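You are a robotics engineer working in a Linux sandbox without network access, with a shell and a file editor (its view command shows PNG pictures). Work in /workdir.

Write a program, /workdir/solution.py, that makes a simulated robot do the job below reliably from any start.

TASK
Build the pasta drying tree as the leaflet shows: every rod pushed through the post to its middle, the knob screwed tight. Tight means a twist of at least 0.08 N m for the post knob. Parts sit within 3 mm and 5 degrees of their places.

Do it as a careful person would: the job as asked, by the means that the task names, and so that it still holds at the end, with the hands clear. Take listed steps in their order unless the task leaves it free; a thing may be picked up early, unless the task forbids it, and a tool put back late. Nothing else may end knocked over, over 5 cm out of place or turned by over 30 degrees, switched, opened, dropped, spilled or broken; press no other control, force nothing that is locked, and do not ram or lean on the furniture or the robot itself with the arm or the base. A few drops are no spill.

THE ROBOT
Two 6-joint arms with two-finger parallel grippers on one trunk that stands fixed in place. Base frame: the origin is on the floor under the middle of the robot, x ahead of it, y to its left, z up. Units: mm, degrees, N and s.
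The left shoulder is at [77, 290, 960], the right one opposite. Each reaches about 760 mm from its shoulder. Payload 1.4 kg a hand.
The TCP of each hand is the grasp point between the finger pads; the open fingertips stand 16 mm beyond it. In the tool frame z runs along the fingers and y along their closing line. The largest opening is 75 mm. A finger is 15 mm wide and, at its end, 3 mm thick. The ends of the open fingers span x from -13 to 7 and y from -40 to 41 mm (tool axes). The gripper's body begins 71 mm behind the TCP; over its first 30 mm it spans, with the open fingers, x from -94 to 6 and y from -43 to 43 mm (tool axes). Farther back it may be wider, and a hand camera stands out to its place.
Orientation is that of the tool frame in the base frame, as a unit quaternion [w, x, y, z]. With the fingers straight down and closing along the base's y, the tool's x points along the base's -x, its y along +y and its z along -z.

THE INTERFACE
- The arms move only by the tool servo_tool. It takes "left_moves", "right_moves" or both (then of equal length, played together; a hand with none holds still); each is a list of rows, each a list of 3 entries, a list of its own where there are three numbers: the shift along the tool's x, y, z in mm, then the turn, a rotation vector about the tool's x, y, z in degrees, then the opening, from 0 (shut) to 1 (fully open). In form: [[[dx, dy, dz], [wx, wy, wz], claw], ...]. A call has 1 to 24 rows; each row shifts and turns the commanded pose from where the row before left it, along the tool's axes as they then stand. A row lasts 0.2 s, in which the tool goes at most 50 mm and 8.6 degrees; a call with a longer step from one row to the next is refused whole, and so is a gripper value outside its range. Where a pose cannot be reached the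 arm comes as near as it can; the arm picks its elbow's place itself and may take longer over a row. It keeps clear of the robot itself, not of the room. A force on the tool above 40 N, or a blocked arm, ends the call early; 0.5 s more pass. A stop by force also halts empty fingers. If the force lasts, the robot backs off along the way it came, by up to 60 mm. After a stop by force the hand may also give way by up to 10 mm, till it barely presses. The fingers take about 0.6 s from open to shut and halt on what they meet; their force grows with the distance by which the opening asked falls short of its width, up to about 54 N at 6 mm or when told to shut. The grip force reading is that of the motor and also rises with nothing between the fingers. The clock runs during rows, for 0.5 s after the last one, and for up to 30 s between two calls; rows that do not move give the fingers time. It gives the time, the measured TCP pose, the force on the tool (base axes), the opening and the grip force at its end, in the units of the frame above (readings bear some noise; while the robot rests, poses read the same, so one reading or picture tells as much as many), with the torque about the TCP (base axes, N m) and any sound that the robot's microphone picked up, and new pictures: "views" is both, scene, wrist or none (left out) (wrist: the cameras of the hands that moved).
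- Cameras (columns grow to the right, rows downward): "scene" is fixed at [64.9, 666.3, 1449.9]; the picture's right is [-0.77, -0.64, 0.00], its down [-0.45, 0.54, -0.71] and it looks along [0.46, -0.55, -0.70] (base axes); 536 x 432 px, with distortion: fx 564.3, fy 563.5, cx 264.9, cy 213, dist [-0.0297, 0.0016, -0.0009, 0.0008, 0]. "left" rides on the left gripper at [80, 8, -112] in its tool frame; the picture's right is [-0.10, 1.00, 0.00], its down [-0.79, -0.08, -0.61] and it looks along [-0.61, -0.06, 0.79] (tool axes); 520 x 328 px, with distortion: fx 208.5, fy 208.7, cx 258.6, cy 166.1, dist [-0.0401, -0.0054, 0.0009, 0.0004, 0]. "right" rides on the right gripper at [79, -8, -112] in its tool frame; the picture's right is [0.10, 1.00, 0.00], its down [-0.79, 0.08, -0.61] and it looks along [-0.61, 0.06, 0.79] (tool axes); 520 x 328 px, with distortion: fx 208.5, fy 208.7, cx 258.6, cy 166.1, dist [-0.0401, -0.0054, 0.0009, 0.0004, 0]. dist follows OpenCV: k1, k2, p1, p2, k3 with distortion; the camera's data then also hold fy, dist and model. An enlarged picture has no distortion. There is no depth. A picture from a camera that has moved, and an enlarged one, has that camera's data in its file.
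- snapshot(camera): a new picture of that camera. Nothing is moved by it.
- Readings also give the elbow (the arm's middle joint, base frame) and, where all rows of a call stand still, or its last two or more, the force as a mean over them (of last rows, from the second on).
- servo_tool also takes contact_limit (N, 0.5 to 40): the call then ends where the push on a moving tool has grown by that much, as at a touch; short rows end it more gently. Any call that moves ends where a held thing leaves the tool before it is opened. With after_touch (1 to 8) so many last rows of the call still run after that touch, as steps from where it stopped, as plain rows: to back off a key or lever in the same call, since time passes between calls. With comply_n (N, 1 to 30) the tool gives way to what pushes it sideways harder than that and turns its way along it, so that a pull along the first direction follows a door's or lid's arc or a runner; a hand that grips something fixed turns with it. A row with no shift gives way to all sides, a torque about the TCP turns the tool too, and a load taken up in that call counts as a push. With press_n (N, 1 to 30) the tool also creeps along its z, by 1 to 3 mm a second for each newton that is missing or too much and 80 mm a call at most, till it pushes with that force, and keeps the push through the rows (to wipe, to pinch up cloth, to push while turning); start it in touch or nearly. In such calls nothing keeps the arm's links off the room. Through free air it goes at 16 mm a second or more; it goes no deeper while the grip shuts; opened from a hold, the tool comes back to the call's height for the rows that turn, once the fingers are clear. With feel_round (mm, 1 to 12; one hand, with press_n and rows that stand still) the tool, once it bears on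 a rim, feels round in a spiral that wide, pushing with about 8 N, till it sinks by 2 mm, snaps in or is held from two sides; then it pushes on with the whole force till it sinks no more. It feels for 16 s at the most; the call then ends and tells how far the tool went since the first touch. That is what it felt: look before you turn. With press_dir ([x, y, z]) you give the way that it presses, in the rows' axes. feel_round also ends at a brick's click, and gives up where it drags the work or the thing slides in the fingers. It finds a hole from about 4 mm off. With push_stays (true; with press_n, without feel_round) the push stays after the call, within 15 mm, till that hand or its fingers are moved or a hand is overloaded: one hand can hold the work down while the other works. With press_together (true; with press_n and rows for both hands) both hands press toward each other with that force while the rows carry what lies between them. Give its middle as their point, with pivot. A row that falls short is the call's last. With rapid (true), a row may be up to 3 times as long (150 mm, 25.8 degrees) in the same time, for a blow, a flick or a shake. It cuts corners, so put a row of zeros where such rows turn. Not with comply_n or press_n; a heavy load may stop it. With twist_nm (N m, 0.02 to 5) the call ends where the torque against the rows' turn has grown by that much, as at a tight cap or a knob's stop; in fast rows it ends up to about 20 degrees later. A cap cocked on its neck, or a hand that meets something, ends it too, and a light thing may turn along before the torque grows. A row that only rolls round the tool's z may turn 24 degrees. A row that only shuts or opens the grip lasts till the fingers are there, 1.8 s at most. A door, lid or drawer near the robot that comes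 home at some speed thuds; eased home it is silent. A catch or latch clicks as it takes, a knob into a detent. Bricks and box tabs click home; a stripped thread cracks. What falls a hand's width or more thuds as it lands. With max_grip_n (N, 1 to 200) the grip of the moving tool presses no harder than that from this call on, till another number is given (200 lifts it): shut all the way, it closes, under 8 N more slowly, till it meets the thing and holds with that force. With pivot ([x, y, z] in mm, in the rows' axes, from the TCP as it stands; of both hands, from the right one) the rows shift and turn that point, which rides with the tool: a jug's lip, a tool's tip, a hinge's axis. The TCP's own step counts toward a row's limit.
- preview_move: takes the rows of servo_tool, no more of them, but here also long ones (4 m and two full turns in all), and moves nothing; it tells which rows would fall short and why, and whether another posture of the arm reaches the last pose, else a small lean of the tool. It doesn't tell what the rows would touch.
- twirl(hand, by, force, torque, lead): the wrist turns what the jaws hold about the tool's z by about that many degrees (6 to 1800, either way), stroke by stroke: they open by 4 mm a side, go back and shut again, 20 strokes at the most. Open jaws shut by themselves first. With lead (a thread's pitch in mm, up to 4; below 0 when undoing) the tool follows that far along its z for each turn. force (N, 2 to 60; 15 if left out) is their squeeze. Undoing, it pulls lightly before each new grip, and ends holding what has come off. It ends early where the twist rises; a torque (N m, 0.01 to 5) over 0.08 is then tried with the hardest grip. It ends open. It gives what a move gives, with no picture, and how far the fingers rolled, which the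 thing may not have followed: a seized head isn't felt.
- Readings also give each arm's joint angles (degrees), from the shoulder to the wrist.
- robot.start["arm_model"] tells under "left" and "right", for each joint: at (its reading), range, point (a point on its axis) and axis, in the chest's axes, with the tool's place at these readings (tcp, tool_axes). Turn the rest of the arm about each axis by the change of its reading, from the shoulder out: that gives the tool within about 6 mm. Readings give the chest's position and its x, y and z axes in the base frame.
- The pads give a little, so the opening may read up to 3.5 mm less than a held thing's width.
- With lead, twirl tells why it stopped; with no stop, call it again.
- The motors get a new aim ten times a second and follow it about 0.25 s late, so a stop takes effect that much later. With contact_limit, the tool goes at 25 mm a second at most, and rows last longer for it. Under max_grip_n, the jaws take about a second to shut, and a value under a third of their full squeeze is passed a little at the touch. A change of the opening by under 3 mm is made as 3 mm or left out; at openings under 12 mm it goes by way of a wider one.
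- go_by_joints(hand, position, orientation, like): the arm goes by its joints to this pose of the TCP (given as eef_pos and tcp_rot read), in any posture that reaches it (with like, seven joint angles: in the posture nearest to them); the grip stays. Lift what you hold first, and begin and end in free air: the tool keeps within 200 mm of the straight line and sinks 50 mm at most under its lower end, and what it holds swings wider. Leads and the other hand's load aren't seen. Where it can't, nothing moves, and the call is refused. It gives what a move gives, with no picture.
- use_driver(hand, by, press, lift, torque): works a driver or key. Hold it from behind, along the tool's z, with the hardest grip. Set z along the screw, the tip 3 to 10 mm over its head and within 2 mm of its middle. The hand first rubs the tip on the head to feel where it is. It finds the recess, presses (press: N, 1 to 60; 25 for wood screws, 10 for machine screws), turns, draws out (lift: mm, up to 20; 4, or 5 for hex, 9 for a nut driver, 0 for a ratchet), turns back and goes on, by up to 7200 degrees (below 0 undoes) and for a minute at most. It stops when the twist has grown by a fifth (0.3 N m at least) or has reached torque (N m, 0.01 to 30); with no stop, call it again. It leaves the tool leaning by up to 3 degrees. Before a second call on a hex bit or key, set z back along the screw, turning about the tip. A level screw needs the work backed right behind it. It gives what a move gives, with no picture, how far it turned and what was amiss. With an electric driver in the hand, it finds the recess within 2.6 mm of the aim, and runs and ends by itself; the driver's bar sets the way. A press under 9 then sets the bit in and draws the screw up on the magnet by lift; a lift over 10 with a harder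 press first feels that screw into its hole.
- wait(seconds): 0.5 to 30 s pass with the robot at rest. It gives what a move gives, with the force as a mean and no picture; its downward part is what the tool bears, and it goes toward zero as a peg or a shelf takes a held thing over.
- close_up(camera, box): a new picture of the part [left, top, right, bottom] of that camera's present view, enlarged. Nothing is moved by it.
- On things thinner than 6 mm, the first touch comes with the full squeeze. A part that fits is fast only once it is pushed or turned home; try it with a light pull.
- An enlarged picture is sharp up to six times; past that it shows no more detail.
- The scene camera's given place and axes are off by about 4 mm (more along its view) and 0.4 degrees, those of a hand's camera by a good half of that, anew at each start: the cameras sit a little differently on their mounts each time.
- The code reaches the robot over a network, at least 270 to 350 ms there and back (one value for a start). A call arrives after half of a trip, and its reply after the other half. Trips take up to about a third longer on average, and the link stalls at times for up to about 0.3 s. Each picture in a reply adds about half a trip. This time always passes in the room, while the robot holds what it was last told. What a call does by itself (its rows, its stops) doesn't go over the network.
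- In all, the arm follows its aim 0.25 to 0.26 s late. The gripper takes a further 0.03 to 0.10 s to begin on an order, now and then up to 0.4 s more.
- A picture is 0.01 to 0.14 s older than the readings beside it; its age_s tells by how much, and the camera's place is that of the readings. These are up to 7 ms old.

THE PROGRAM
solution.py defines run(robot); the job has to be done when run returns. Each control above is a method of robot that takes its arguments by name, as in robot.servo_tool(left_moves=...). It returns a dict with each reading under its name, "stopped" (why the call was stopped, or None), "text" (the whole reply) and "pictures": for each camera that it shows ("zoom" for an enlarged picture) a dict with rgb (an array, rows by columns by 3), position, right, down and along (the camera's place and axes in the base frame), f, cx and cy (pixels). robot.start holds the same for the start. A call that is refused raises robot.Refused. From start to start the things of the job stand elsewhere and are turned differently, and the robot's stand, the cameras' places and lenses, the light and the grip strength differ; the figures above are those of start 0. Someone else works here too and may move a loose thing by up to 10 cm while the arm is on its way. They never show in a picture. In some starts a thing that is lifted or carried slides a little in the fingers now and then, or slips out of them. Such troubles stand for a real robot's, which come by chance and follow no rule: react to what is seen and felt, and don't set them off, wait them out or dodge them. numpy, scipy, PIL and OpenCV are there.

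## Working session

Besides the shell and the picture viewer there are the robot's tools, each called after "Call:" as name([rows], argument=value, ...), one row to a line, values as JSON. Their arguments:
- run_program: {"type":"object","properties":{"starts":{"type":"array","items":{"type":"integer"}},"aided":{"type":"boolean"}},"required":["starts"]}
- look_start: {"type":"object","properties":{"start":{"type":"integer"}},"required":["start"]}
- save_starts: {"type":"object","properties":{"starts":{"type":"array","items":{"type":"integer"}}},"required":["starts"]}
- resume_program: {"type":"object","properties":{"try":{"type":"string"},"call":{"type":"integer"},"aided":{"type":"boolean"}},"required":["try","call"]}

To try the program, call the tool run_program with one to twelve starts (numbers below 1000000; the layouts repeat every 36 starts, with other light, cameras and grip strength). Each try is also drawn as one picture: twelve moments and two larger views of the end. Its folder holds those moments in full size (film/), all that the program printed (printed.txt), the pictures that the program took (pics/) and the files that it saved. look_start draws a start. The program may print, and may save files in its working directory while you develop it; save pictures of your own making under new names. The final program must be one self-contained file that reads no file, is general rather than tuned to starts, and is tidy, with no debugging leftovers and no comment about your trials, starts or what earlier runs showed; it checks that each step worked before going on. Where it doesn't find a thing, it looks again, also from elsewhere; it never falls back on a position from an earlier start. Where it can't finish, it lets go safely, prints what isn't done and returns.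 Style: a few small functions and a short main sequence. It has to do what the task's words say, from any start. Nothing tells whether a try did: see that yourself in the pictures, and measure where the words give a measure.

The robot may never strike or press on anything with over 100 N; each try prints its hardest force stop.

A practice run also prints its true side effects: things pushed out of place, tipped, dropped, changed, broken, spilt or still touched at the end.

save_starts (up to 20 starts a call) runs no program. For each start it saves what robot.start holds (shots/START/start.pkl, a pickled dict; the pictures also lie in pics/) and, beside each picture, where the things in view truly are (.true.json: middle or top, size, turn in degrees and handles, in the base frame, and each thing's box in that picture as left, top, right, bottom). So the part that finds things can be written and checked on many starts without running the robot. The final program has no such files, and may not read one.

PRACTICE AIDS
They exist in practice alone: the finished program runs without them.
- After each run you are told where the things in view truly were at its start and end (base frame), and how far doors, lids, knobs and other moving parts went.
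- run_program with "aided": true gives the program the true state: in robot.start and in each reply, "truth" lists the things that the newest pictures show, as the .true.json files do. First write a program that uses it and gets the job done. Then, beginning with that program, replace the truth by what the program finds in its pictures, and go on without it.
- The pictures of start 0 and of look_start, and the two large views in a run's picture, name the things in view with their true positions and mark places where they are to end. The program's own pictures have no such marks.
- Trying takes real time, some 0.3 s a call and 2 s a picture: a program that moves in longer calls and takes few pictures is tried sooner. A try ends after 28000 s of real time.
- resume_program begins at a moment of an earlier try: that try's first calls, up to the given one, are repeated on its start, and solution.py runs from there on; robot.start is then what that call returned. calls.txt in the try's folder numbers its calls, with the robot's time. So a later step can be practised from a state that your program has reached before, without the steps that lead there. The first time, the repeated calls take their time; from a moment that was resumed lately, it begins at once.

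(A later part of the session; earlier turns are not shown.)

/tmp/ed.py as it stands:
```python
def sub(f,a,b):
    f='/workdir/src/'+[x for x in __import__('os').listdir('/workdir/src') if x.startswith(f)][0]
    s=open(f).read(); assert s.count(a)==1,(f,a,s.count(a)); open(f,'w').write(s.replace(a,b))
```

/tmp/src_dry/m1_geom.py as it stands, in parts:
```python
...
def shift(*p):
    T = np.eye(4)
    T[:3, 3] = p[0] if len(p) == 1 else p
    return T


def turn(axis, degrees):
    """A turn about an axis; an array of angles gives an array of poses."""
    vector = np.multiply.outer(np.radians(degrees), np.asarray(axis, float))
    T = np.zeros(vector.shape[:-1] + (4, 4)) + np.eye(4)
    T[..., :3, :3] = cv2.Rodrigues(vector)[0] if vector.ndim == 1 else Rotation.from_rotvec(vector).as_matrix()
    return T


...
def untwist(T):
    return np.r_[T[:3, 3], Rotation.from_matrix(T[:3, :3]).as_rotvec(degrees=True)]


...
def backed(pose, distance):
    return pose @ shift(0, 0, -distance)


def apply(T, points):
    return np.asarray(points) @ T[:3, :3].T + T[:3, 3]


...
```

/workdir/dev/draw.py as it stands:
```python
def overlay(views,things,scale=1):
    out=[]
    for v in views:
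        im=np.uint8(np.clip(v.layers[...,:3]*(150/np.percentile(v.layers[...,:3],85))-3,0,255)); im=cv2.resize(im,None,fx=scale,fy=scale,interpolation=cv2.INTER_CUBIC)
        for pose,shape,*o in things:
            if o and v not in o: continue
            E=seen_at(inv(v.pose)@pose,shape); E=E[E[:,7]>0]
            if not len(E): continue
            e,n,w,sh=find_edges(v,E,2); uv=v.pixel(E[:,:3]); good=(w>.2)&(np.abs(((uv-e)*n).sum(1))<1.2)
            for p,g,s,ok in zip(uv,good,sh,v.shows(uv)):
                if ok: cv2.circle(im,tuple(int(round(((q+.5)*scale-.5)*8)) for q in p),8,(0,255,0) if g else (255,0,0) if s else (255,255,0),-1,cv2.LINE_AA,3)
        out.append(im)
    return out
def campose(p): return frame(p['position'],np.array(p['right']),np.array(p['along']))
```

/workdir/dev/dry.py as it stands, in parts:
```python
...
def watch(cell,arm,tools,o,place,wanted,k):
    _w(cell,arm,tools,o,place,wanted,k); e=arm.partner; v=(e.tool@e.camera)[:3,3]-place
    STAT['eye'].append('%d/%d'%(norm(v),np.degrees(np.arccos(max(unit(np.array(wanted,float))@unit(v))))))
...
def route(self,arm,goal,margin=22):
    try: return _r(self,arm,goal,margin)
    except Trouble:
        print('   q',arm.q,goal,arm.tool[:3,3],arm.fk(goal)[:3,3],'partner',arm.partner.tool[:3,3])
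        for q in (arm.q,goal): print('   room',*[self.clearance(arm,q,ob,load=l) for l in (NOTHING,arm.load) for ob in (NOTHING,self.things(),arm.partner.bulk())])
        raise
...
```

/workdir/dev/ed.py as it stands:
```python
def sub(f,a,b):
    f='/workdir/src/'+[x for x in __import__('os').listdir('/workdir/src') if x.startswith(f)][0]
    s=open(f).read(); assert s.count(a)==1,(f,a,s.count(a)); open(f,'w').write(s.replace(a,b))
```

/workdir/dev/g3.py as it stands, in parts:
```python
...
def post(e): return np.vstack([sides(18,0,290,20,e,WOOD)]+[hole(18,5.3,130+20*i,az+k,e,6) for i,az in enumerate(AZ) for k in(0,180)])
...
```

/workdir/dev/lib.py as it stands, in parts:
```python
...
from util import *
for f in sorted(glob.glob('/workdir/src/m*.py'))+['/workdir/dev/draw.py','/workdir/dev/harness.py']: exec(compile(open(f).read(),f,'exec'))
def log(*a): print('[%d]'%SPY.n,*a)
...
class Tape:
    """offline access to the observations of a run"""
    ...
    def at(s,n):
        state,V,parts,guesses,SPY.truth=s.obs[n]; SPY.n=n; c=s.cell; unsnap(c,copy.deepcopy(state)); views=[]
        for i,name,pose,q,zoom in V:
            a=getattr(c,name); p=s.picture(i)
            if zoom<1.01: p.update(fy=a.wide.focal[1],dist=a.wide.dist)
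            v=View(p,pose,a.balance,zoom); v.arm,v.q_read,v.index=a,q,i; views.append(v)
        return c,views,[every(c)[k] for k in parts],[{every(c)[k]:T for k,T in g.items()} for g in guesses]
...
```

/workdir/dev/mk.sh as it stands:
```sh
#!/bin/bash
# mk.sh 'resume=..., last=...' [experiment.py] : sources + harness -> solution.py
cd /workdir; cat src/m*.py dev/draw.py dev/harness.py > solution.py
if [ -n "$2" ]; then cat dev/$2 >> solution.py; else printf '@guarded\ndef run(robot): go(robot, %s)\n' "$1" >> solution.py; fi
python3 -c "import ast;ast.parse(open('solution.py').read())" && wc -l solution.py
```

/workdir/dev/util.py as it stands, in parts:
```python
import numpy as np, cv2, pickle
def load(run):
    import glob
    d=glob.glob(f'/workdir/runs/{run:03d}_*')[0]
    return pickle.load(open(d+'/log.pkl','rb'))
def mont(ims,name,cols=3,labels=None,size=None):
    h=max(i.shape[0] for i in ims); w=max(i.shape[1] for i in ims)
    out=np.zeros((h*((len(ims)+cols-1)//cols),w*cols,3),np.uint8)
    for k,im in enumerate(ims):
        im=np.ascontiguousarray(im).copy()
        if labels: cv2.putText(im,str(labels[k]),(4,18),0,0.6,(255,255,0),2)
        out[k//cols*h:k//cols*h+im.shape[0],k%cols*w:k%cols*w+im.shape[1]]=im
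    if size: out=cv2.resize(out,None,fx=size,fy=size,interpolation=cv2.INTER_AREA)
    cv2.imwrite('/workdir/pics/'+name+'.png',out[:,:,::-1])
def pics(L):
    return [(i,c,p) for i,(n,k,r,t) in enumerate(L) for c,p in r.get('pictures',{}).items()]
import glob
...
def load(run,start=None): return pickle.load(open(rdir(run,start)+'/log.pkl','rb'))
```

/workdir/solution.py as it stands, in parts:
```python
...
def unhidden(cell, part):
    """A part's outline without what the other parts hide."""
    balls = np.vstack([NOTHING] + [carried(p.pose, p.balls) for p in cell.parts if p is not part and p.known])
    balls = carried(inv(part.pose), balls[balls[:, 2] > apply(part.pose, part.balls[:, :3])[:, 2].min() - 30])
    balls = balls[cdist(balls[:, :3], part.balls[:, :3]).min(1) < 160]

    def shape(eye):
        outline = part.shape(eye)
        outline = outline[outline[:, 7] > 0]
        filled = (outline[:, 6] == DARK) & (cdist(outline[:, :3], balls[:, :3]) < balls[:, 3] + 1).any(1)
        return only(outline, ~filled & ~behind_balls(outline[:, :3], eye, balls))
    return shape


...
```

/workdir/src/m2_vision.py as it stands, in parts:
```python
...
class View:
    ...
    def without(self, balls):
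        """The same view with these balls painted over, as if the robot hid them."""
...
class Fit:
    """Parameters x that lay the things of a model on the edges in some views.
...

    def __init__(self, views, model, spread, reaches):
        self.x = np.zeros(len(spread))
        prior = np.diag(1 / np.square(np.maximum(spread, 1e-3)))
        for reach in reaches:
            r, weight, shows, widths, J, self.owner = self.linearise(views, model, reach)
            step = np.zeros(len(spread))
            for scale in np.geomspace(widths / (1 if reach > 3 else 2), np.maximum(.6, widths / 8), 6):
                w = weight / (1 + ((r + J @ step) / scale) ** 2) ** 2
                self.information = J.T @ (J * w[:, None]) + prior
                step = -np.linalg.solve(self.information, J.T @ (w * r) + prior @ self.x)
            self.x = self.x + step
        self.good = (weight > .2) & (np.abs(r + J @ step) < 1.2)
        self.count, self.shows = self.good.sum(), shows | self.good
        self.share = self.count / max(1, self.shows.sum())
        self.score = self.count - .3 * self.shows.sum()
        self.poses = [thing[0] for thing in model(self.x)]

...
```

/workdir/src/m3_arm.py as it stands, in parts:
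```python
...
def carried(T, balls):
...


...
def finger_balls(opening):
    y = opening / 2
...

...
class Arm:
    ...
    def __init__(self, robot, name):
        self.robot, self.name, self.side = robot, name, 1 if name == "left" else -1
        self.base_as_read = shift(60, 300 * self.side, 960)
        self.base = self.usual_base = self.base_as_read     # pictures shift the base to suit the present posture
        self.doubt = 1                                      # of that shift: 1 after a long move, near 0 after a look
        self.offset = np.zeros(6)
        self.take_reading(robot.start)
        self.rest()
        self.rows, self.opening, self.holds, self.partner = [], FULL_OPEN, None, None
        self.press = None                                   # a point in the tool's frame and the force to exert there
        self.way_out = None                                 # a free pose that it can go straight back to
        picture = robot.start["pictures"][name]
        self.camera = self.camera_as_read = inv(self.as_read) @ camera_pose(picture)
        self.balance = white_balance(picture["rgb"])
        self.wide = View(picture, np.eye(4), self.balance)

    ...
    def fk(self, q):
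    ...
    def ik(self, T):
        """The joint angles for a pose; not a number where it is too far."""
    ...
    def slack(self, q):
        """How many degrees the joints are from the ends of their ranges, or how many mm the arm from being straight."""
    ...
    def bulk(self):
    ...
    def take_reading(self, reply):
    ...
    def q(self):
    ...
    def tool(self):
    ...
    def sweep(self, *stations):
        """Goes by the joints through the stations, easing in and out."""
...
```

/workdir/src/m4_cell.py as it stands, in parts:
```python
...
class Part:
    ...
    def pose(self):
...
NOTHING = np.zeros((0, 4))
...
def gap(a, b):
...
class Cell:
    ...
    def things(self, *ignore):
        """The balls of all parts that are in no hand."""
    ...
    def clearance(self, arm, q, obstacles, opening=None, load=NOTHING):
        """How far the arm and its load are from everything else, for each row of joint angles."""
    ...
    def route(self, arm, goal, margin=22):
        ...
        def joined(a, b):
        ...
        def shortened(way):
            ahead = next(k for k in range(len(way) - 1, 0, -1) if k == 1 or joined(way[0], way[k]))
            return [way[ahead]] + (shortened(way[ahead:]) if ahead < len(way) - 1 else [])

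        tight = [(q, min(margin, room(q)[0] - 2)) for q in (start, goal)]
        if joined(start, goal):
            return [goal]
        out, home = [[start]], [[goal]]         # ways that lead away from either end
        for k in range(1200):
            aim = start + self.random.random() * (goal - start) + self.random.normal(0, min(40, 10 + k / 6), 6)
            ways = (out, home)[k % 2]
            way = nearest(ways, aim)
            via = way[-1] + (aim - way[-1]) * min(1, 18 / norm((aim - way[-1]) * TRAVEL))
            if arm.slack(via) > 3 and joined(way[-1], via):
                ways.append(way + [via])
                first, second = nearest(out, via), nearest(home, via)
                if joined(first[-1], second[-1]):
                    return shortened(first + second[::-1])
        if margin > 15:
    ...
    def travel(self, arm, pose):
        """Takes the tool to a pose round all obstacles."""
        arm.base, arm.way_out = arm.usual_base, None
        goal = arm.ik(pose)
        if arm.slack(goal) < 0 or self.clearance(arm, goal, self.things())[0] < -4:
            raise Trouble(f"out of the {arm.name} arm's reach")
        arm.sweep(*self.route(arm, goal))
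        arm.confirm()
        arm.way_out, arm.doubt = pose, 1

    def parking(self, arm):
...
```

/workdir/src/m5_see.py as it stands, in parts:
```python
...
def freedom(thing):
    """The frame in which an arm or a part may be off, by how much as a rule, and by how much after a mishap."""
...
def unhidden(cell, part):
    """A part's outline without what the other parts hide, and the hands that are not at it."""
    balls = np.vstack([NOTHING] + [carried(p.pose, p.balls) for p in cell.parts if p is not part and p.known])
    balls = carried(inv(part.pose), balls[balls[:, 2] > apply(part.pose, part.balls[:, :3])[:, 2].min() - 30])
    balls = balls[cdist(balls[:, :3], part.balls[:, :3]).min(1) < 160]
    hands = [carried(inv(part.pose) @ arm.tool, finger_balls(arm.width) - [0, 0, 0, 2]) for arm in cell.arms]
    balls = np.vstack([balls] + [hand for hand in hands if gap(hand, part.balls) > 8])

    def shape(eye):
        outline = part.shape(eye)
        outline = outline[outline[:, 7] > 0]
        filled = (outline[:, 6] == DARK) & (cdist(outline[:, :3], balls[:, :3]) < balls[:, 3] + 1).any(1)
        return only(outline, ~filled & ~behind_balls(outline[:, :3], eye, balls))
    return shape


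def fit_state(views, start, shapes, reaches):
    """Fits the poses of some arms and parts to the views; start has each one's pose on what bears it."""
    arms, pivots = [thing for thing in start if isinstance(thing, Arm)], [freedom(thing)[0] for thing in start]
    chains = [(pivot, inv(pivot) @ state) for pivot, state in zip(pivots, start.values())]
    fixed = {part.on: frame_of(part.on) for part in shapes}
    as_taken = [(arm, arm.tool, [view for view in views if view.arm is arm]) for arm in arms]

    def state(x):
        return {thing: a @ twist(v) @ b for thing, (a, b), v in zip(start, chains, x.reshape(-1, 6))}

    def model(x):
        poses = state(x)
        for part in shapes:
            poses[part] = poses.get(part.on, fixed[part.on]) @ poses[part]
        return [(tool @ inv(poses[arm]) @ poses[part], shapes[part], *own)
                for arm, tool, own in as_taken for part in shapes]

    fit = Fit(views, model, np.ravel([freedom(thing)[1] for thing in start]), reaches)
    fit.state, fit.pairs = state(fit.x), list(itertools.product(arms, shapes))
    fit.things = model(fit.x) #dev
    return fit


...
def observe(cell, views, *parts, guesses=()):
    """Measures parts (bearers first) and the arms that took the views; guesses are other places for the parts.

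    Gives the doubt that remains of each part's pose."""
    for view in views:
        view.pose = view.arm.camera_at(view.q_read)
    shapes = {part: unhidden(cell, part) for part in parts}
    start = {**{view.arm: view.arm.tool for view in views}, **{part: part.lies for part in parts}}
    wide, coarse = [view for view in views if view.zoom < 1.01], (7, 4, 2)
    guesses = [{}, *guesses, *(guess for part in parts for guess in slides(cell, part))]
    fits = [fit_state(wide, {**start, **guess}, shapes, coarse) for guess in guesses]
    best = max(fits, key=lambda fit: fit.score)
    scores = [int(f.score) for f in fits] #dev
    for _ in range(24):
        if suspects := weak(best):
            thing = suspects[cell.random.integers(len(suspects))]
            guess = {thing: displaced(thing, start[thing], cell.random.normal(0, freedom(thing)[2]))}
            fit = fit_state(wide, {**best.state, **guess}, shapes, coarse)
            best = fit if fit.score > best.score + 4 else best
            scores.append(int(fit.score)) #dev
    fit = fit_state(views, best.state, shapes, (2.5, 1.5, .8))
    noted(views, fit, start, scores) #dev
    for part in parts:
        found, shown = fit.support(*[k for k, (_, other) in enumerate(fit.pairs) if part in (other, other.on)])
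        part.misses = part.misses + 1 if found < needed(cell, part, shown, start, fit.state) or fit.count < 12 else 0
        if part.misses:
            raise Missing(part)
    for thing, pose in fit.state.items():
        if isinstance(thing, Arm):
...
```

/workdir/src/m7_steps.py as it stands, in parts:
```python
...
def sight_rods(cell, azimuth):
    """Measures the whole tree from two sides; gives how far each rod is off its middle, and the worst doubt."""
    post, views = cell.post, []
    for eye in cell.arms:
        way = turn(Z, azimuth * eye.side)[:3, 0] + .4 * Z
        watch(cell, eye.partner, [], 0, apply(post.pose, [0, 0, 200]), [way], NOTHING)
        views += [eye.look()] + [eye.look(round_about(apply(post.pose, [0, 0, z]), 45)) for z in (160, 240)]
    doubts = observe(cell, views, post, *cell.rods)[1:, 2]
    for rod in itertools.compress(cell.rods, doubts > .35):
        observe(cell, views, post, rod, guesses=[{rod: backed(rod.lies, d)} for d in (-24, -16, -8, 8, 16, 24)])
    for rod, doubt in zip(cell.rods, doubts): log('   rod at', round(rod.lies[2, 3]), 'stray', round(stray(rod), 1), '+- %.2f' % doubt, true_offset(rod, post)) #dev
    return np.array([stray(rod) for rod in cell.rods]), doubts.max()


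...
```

View /workdir/pics/a.png

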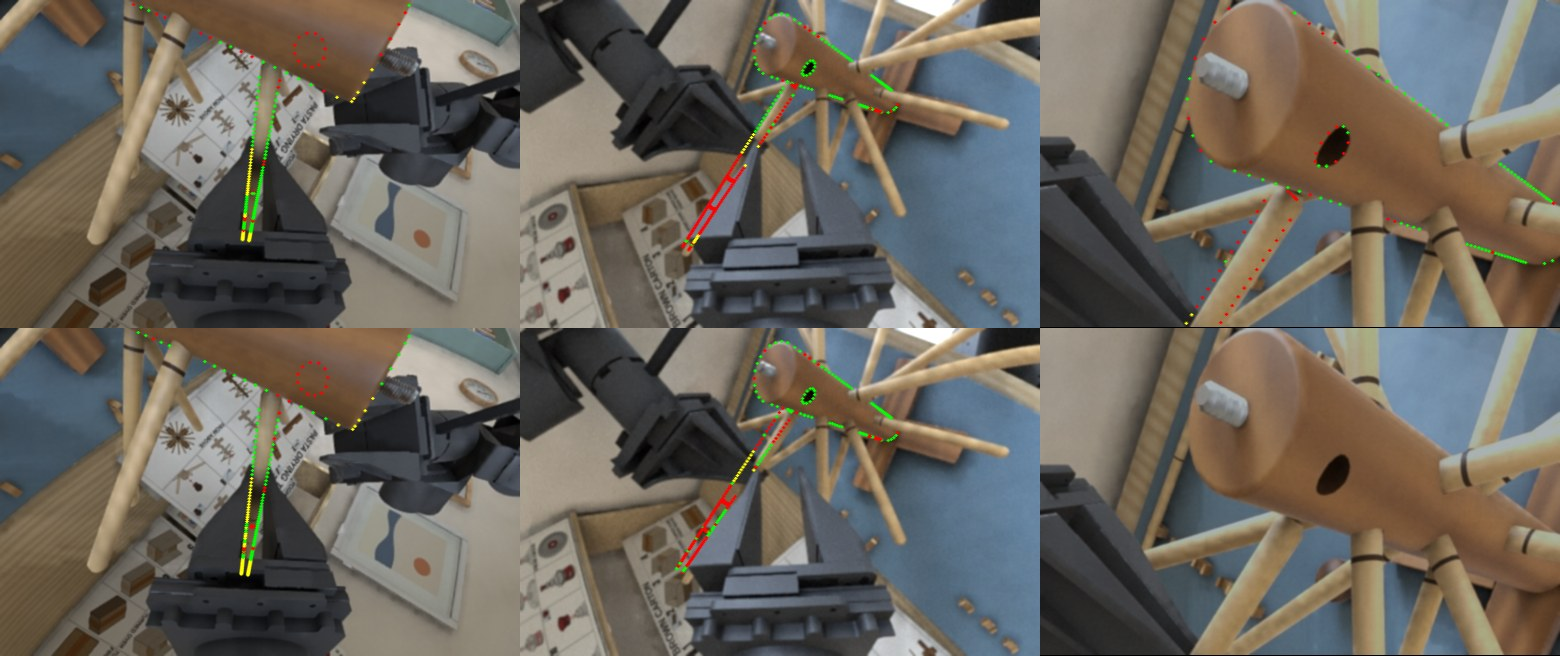

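```bash
cd /workdir; cat > /tmp/e.py <<'EOF'
exec(open('dev/ed.py').read())
sub('m5','''    """A part's outline without what the other parts hide, and the hands that are not at it."""''','''    """A part's outline without what the other parts hide."""''')
sub('m5','''    hands = [carried(inv(part.pose) @ arm.tool, finger_balls(arm.width) - [0, 0, 0, 2]) for arm in cell.arms]
    balls = np.vstack([balls] + [hand for hand in hands if gap(hand, part.balls) > 8])
''','')
sub('m5','''def fit_state(views, start, shapes, reaches):
    """Fits the poses of some arms and parts to the views; start has each one's pose on what bears it."""
''','''def without_fingers(view, parts):
    """The view with its hand's fingers painted over, unless they are at one of the parts."""
    fingers = carried(view.arm.tool, finger_balls(view.arm.width) + [0, 0, 0, 5])
    return view if any(gap(fingers, carried(p.pose, p.balls)) < 12 for p in parts) else view.without(fingers)


def fit_state(views, start, guess, shapes, reaches):
    """Fits the poses of some arms and parts to the views, beginning at a guess.

    start has each one's pose on what bears it; that is kept as far as the views do not speak against it."""
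''')
sub('m5','''    fit = Fit(views, model, np.ravel([freedom(thing)[1] for thing in start]), reaches)
''','''    x = np.ravel([untwist(inv(a) @ guess.get(thing, start[thing]) @ inv(b)) for thing, (a, b) in zip(start, chains)])
    fit = Fit(views, model, np.hypot(np.ravel([freedom(thing)[1] for thing in start]), x / 2), reaches, x)
''')
sub('m5','''    shapes = {part: unhidden(cell, part) for part in parts}
''','''    views, shapes = [without_fingers(view, parts) for view in views], {part: unhidden(cell, part) for part in parts}
''')
sub('m5','fit_state(wide, {**start, **guess}, shapes, coarse)','fit_state(wide, start, guess, shapes, coarse)')
sub('m5','fit_state(wide, {**best.state, **guess}, shapes, coarse)','fit_state(wide, start, {**best.state, **guess}, shapes, coarse)')
sub('m5','fit_state(views, best.state, shapes,','fit_state(views, start, best.state, shapes,')
sub('m2','''    def __init__(self, views, model, spread, reaches):
        self.x = np.zeros(len(spread))
''','''    def __init__(self, views, model, spread, reaches, first=0):
        self.x = np.zeros(len(spread)) + first
''')
EOF
cp -r src old/src_039a; python3 /tmp/e.py;  timeout 570 python3 dev/bench.py 38:11:0:1100 38:9:0:200 2>&1 | cut -c1-200 | tail -30
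```

```text
(38, 11) 629  ['post', 'rod', 'rod'] ['87/92', '0/0', '116/138'] [1.  0.6 1. ] 1
(38, 11) 637  ['post', 'rod', 'rod'] ['82/90', '0/0', '110/129'] [ 0.5 -0.1  1. ] 3
(38, 11) 857 MISSING ['post', 'rod'] ['74/209', '85/219'] [ 6.4 -9.1  3.4] 25
(38, 11) 889  ['post', 'rod'] ['110/228', '121/160'] [13.8 -4.3 -2.1] 25
(38, 11) 1082  ['post', 'rod'] ['0/0', '47/52'] [-0.6  0.5  1. ] 1
(38, 11) 1084  ['post', 'rod'] ['0/0', '45/49'] [-0.5  0.5  1. ] 1
{'cros': array([73., 77., 85.]), 'lowe': array([71., 74., 80.]), 'post': array([ 0., 73., 84.]), 'pair': array([79., 80., 81.]), 'rod': array([ 0., 70., 85.]), 'knob': array([83., 83., 90.])}
rel rms [3.45, 4.04, 1.2] cpu 0.39 tries 7.8 239
```

```bash
cd /workdir; sed -i "s#glob.glob('/workdir/src/m\*.py')#glob.glob('/workdir/'+os.environ.get('SRC','src')+'/m*.py')#" dev/lib.py; (SRC=old/src_038b timeout 1500 python3 dev/bench.py 38:2 38:6 38:13 38:14 > /tmp/b_old.txt 2>&1; timeout 1500 python3 dev/bench.py 38:2 38:6 38:13 38:14 > /tmp/b_new.txt 2>&1); for f in old new; do grep -v "'0/0'" /tmp/b_$f.txt | cut -c1-180 | tail -12; done
```

```text
(38, 2) 419  ['post', 'rod'] ['144/251', '190/253'] [0.4 1.1 2. ] 39
(38, 2) 1396  ['post', 'rod', 'rod', 'knob'] ['43/47', '38/69', '211/236', '69/74'] [-0.  -0.   0.8] 1
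(38, 14) 86  ['lowe'] ['56/100'] [ 2.4 -1.1  0.8] 25
(38, 14) 700  ['post', 'rod'] ['187/234', '156/267'] [1.3 0.7 0.6] 36
(38, 14) 961  ['post', 'rod'] ['85/142', '252/300'] [1.1 0.6 3.1] 13
(38, 14) 974  ['post', 'rod'] ['38/175', '228/283'] [-2.2 13.3  1. ] 39
(38, 14) 1039  ['post', 'rod'] ['126/214', '198/226'] [ 0.1 -0.3  1. ] 17
(38, 14) 1072  ['post', 'rod'] ['119/214', '226/244'] [-0.2  0.2  1. ] 39
(38, 14) 1076  ['post', 'rod'] ['123/213', '212/231'] [-0.2  0.2  1. ] 25
{'knob': array([71., 85., 91.]), 'lowe': array([56., 66., 86.]), 'cros': array([72., 76., 85.]), 'post': array([ 0., 77., 88.]), 'pair': array([80., 82., 86.]), 'rod': array([ 0., 
rel rms [0.61, 0.83, 1.02] cpu 0.32 tries 6.0 1351
(38, 2) 1396  ['post', 'rod', 'rod', 'knob'] ['42/47', '37/69', '209/237', '69/74'] [-0.  -0.   0.8] 1
(38, 6) 818  ['post', 'rod', 'rod'] ['65/76', '16/27', '137/147'] [0.8 0.9 1. ] 3
(38, 14) 86  ['lowe'] ['56/100'] [ 2.5 -1.1  0.7] 28
(38, 14) 700  ['post', 'rod'] ['181/234', '154/267'] [1.2 0.8 0.4] 36
(38, 14) 961  ['post', 'rod'] ['85/142', '251/301'] [0.7 0.5 2.4] 14
(38, 14) 1039  ['post', 'rod'] ['129/216', '198/225'] [ 0.1 -0.3  1. ] 25
(38, 14) 1072  ['post', 'rod'] ['123/211', '225/244'] [-0.2  0.1  1. ] 39
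(38, 14) 1076  ['post', 'rod'] ['124/212', '212/231'] [-0.2  0.2  1. ] 25
{'knob': array([76., 85., 90.]), 'lowe': array([56., 65., 85.]), 'cros': array([73., 76., 85.]), 'post': array([ 0., 77., 88.]), 'pair': array([80., 81., 86.]), 'rod': array([ 0., 
rel rms [0.58, 0.71, 1.01] cpu 0.35 tries 6.2 1351
```

```bash
cd /workdir; cat > /tmp/t.py <<'EOF'
exec(open('/workdir/dev/lib.py').read())
t=Tape(38,8)
c,v,p,g=t.at(989)
a=c.right; goal=a.q.copy(); print('goal',goal,a.tool[:3,3],untwist(a.tool),'post',c.post.pose[:3,3],'knob',c.knob.pose[:3,3])
a.base=a.usual_base
for name,args,r in [t.calls[k] for k in range(974,984)]:
    if 'right_eef_pos' in r: print(name,r['right_eef_pos'],r['left_eef_pos'])
a.take_reading(t.calls[975][2]); print(a.q)
obs=np.vstack([c.things(),a.partner.bulk()])
print(c.clearance(a,np.array([a.q,goal]),obs), c.clearance(a,np.linspace(a.q,goal,12),obs))
for d in (0,30,60,90,120): print(d,c.clearance(a,a.ik(backed(a.fk(goal),d)),obs),a.slack(a.ik(backed(a.fk(goal),d))))
for k in range(6):
    t0=time.time()
    try: print(len(c.route(a,goal)),end=' ')
    except Trouble as e: print(e,end=' ')
    print(round(time.time()-t0))
EOF
python3 /tmp/t.py 2>&1 | cut -c1-260
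```

```text
goal [  4.8  37.4 102.7   7.6  52.6 -43.4] [ 518.3 -181.7  814.8] [ 518.3 -181.7  814.8  -67.2  117.8   30.2] post [416.7   0.1 776. ] knob [ 542.5 -142.1  752. ]
servo_tool [349.7, -18.9, 962.6] [254.7, 310.2, 1012.2]
go_by_joints [349.7, -18.9, 962.6] [254.7, 310.2, 1012.3]
servo_tool [349.8, -18.7, 962.6] [243.2, 313.8, 1062.6]
servo_tool [349.8, -18.6, 962.7] [253.5, 309.1, 1015.6]
go_by_joints [349.8, -18.5, 962.8] [253.5, 309.0, 1015.6]
[  62.6    8.   149.7  -48.3  126.6 -107.1]
[17.8 23.5] [ 17.8   2.1 -17.8 -17.8 -17.6 -37.  -28.1 -27.9 -19.1 -19.   -7.1  23.5]
0 [23.5] 48.13881753364085
30 [37.4] 46.810845470020396
60 [60.6] 45.476989726904
90 [46.9] 44.156876661252134
120 [27.6] 42.87497790606271
no free way for the right arm 4
4 4
no free way for the right arm 5
no free way for the right arm 5
no free way for the right arm 4
no free way for the right arm 4
```

```bash
cd /workdir; cat > /tmp/e.py <<'EOF'
exec(open('dev/ed.py').read())
sub('m4','''        for k in range(1200):
            aim = start + self.random.random() * (goal - start) + self.random.normal(0, min(40, 10 + k / 6), 6)
''','''        corners = np.array([start, goal, arm.ik(self.parking(arm))])
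        for k in range(2000):
            aim = self.random.dirichlet((1, 1, min(1, .01 + k / 200))) @ corners
            aim += self.random.normal(0, min(40, 10 + k / 6) * self.random.uniform(.5, 1), 6)
''')
EOF
python3 /tmp/e.py; python3 /tmp/t.py 2>&1 | cut -c1-260 | tail -6
```

```text
no free way for the right arm 9
no free way for the right arm 9
no free way for the right arm 8
no free way for the right arm 8
4 7
6 7
```

```bash
cd /workdir; cat > /tmp/t2.py <<'EOF'
exec(open('/tmp/t.py').read().split('for k in range(6)')[0].replace('print','(lambda *a:0)'))
park=a.ik(c.parking(a)); s=a.q.copy(); print(park)
def tryit(q0,q1):
    a.q_read=q0-a.offset; t0=time.time()
    try: r=len(c.route(a,q1))
    except Trouble as e: r=None
    return r,round(time.time()-t0)
print([tryit(s,park) for _ in range(4)],[tryit(park,goal) for _ in range(4)])
a.q_read=s-a.offset
print(a.slack(s), a.tool[:3,:3], (a.tool@a.camera)[:3,3])
for ax in (X,-X,Y,-Y,Z,-Z): print(ax,[ (c.clearance(a,q,obs)[0].round() if a.slack(q)>0 else None) for d in (20,40,60,90,120) for q in [a.ik(shift(ax*d)@a.tool)]])
print(c.clearance(a,s,NOTHING),c.clearance(a,s,c.things()))
for k in range(964,976):
    name,args,r=t.calls[k]
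    if 'right_eef_pos' in r: print(k,name,list(args)[:1],r['right_eef_pos'],r['right_joint angles'])
EOF
python3 /tmp/t2.py 2>&1 | cut -c1-260
```

```text
[ -3.1 -17.  110.5  73.2  85.7 -17.6]
[(None, 8), (None, 8), (4, 7), (5, 6)] [(1, 0), (1, 0), (1, 0), (1, 0)]
7.0240678607730445 [[ 0.5 -0.   0.9]
 [-0.7 -0.5  0.4]
 [ 0.5 -0.8 -0.3]] [ 282.2 -120.5 1045.6]
[1. 0. 0.] [np.float64(14.0), np.float64(-0.0), np.float64(-20.0), np.float64(-25.0), np.float64(-22.0)]
[-1. -0. -0.] [np.float64(8.0), np.float64(-12.0), np.float64(-32.0), np.float64(-62.0), np.float64(-92.0)]
[0. 1. 0.] [np.float64(12.0), np.float64(6.0), np.float64(3.0), np.float64(-6.0), np.float64(-18.0)]
[-0. -1. -0.] [np.float64(10.0), np.float64(6.0), np.float64(-7.0), np.float64(-8.0), np.float64(4.0)]
[0. 0. 1.] [np.float64(5.0), np.float64(-13.0), np.float64(-9.0), np.float64(14.0), np.float64(6.0)]
[-0. -0. -1.] [np.float64(0.0), np.float64(-11.0), np.float64(-5.0), np.float64(0.0), np.float64(-30.0)]
[27.6] [17.8]
967 servo_tool ['right_moves'] [413.4, -126.6, 1146.6] [40.1, -23.0, 0.0, 134.7, -23.7, 112.6, -49.6]
968 servo_tool ['right_moves'] [348.9, -38.5, 978.4] [56.6, -3.4, 0.0, 156.7, -50.3, 109.7, -83.6]
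969 servo_tool ['right_moves'] [349.9, -20.0, 964.1] [63.1, 7.5, 0.0, 149.6, -45.2, 126.1, -108.9]
970 go_by_joints ['hand'] [349.7, -20.0, 962.2] [63.1, 7.8, 0.0, 149.6, -45.2, 126.2, -108.9]
974 servo_tool ['left_moves'] [349.7, -18.9, 962.6] [63.2, 7.9, 0.0, 149.5, -45.2, 126.2, -108.9]
975 go_by_joints ['hand'] [349.7, -18.9, 962.6] [63.2, 7.9, 0.0, 149.5, -45.2, 126.2, -108.9]
```

```bash
cd /workdir; cat > /tmp/e.py <<'EOF'
exec(open('dev/ed.py').read())
sub('m4','''        corners = np.array([start, goal, arm.ik(self.parking(arm))])
        for k in range(2000):
''','''        for q in reversed(arm.trail):
            if joined(out[-1][-1], q):
                out.append(out[-1] + [q])
        corners = np.array([start, goal, arm.ik(self.parking(arm))])
        for k in range(1600):
''')
sub('m4','''        arm.sweep(*self.route(arm, goal))
''','''        arm.trail = [arm.q, *self.route(arm, goal)]
        arm.sweep(*arm.trail[1:])
''')
sub('m3','''        picture = robot.start["pictures"][name]
''','''        self.trail = []                                     # the stations of its last long move
        picture = robot.start["pictures"][name]
''')
sub('m7','''    post, views = cell.post, []
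    for eye in cell.arms:
        way = turn(Z, azimuth * eye.side)[:3, 0] + .4 * Z
        watch(cell, eye.partner, [], 0, apply(post.pose, [0, 0, 200]), [way], NOTHING)
''','''    post, views = cell.post, []
    crown = carried(post.pose, np.array([[0, 0, 200, 115]]))
    for eye in cell.arms:
        way = turn(Z, azimuth * eye.side)[:3, 0] + .4 * Z
        watch(cell, eye.partner, [], 0, crown[0, :3], [way], crown)
''')
EOF
python3 /tmp/e.py; (timeout 500 python3 dev/dry.py 16 8 3 > /tmp/d1.txt 2>&1 &) ; timeout 500 python3 dev/dry.py 1 7 19 > /tmp/d2.txt 2>&1; sleep 20; cat /tmp/d1.txt /tmp/d2.txt | cut -c1-300
```

```text
16 [326. -81.] [321.   0.  36.] 81 s 12 -36 -6 12 42 -66 | knob | r29 l26 l10 l32 r32 l26 r32 l32 r32 r31 r26 r22 | 288/10 252/20 174/7 205/0 169/8 190/1 197/3 210/2 182/3 171/5 279/10 271/8 228/0 275/16 290/11 293/11 287/12 |
8 [486. -23.] [416.   0. -36.] 67 s -30 | knob | l29 l14 r30 r27 l24 r20 r23 r27 l28 r19 l15 r20 | 280/12 204/0 185/6 185/8 176/0 145/27 192/3 244/5 182/1 301/61 288/1 288/2 216/1 292/1 287/1 278/1 286/1 |
3 [521.  73.] [451.  43.  72.] 67 s 6 72 |  | r29 l29 l28 r19 r31 l20 l31 r18 l28 r31 r28 r8 | 278/12 254/4 227/38 190/4 216/40 169/6 163/30 164/8 187/6 224/8 278/3 288/2 148/9 304/1 286/2 283/4 283/0 |
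1 [334.  14.] [329.   0.  72.] 85 s 54 6 -36 6 -24 72 | knob knob | r26 l26 l20 r30 l32 r29 l32 r22 l32 r31 r30 l22 | 304/31 221/10 169/7 187/5 189/4 191/3 130/13 191/4 182/3 205/2 279/10 264/5 190/2 275/16 271/16 297/11 280/11 |
7 [ 373. -114.] [368.   0.  24.] 79 s 18 -30 -6 6 48 -66 | knob cross foot | l28 r29 r16 l32 r32 l23 r32 l32 r24 r27 r30 r22 | 246/11 208/19 175/7 193/9 153/2 194/2 222/2 187/9 204/1 201/3 279/4 264/5 219/2 292/1 287/1 278/1 276/3 |
19 [328. -30.] [323.   0.  72.] 101 s -18 -6 36 18 -24 72 | knob | r29 l26 l19 l29 r32 r32 l32 r28 l32 r32 r30 r22 | 294/18 221/10 177/7 190/3 195/6 191/4 251/2 234/0 182/3 204/1 279/10 271/8 228/0 293/10 283/9 288/11 287/12 |
```

```bash
cd /workdir; sed -i 's/np.array(\[\[0, 0, 200, 115\]\])/np.array([[0, 0, 200, 105]])/' src/m7_steps.py; cp -r src old/src_039; bash dev/mk.sh ''
```

```text
2346 solution.py
```

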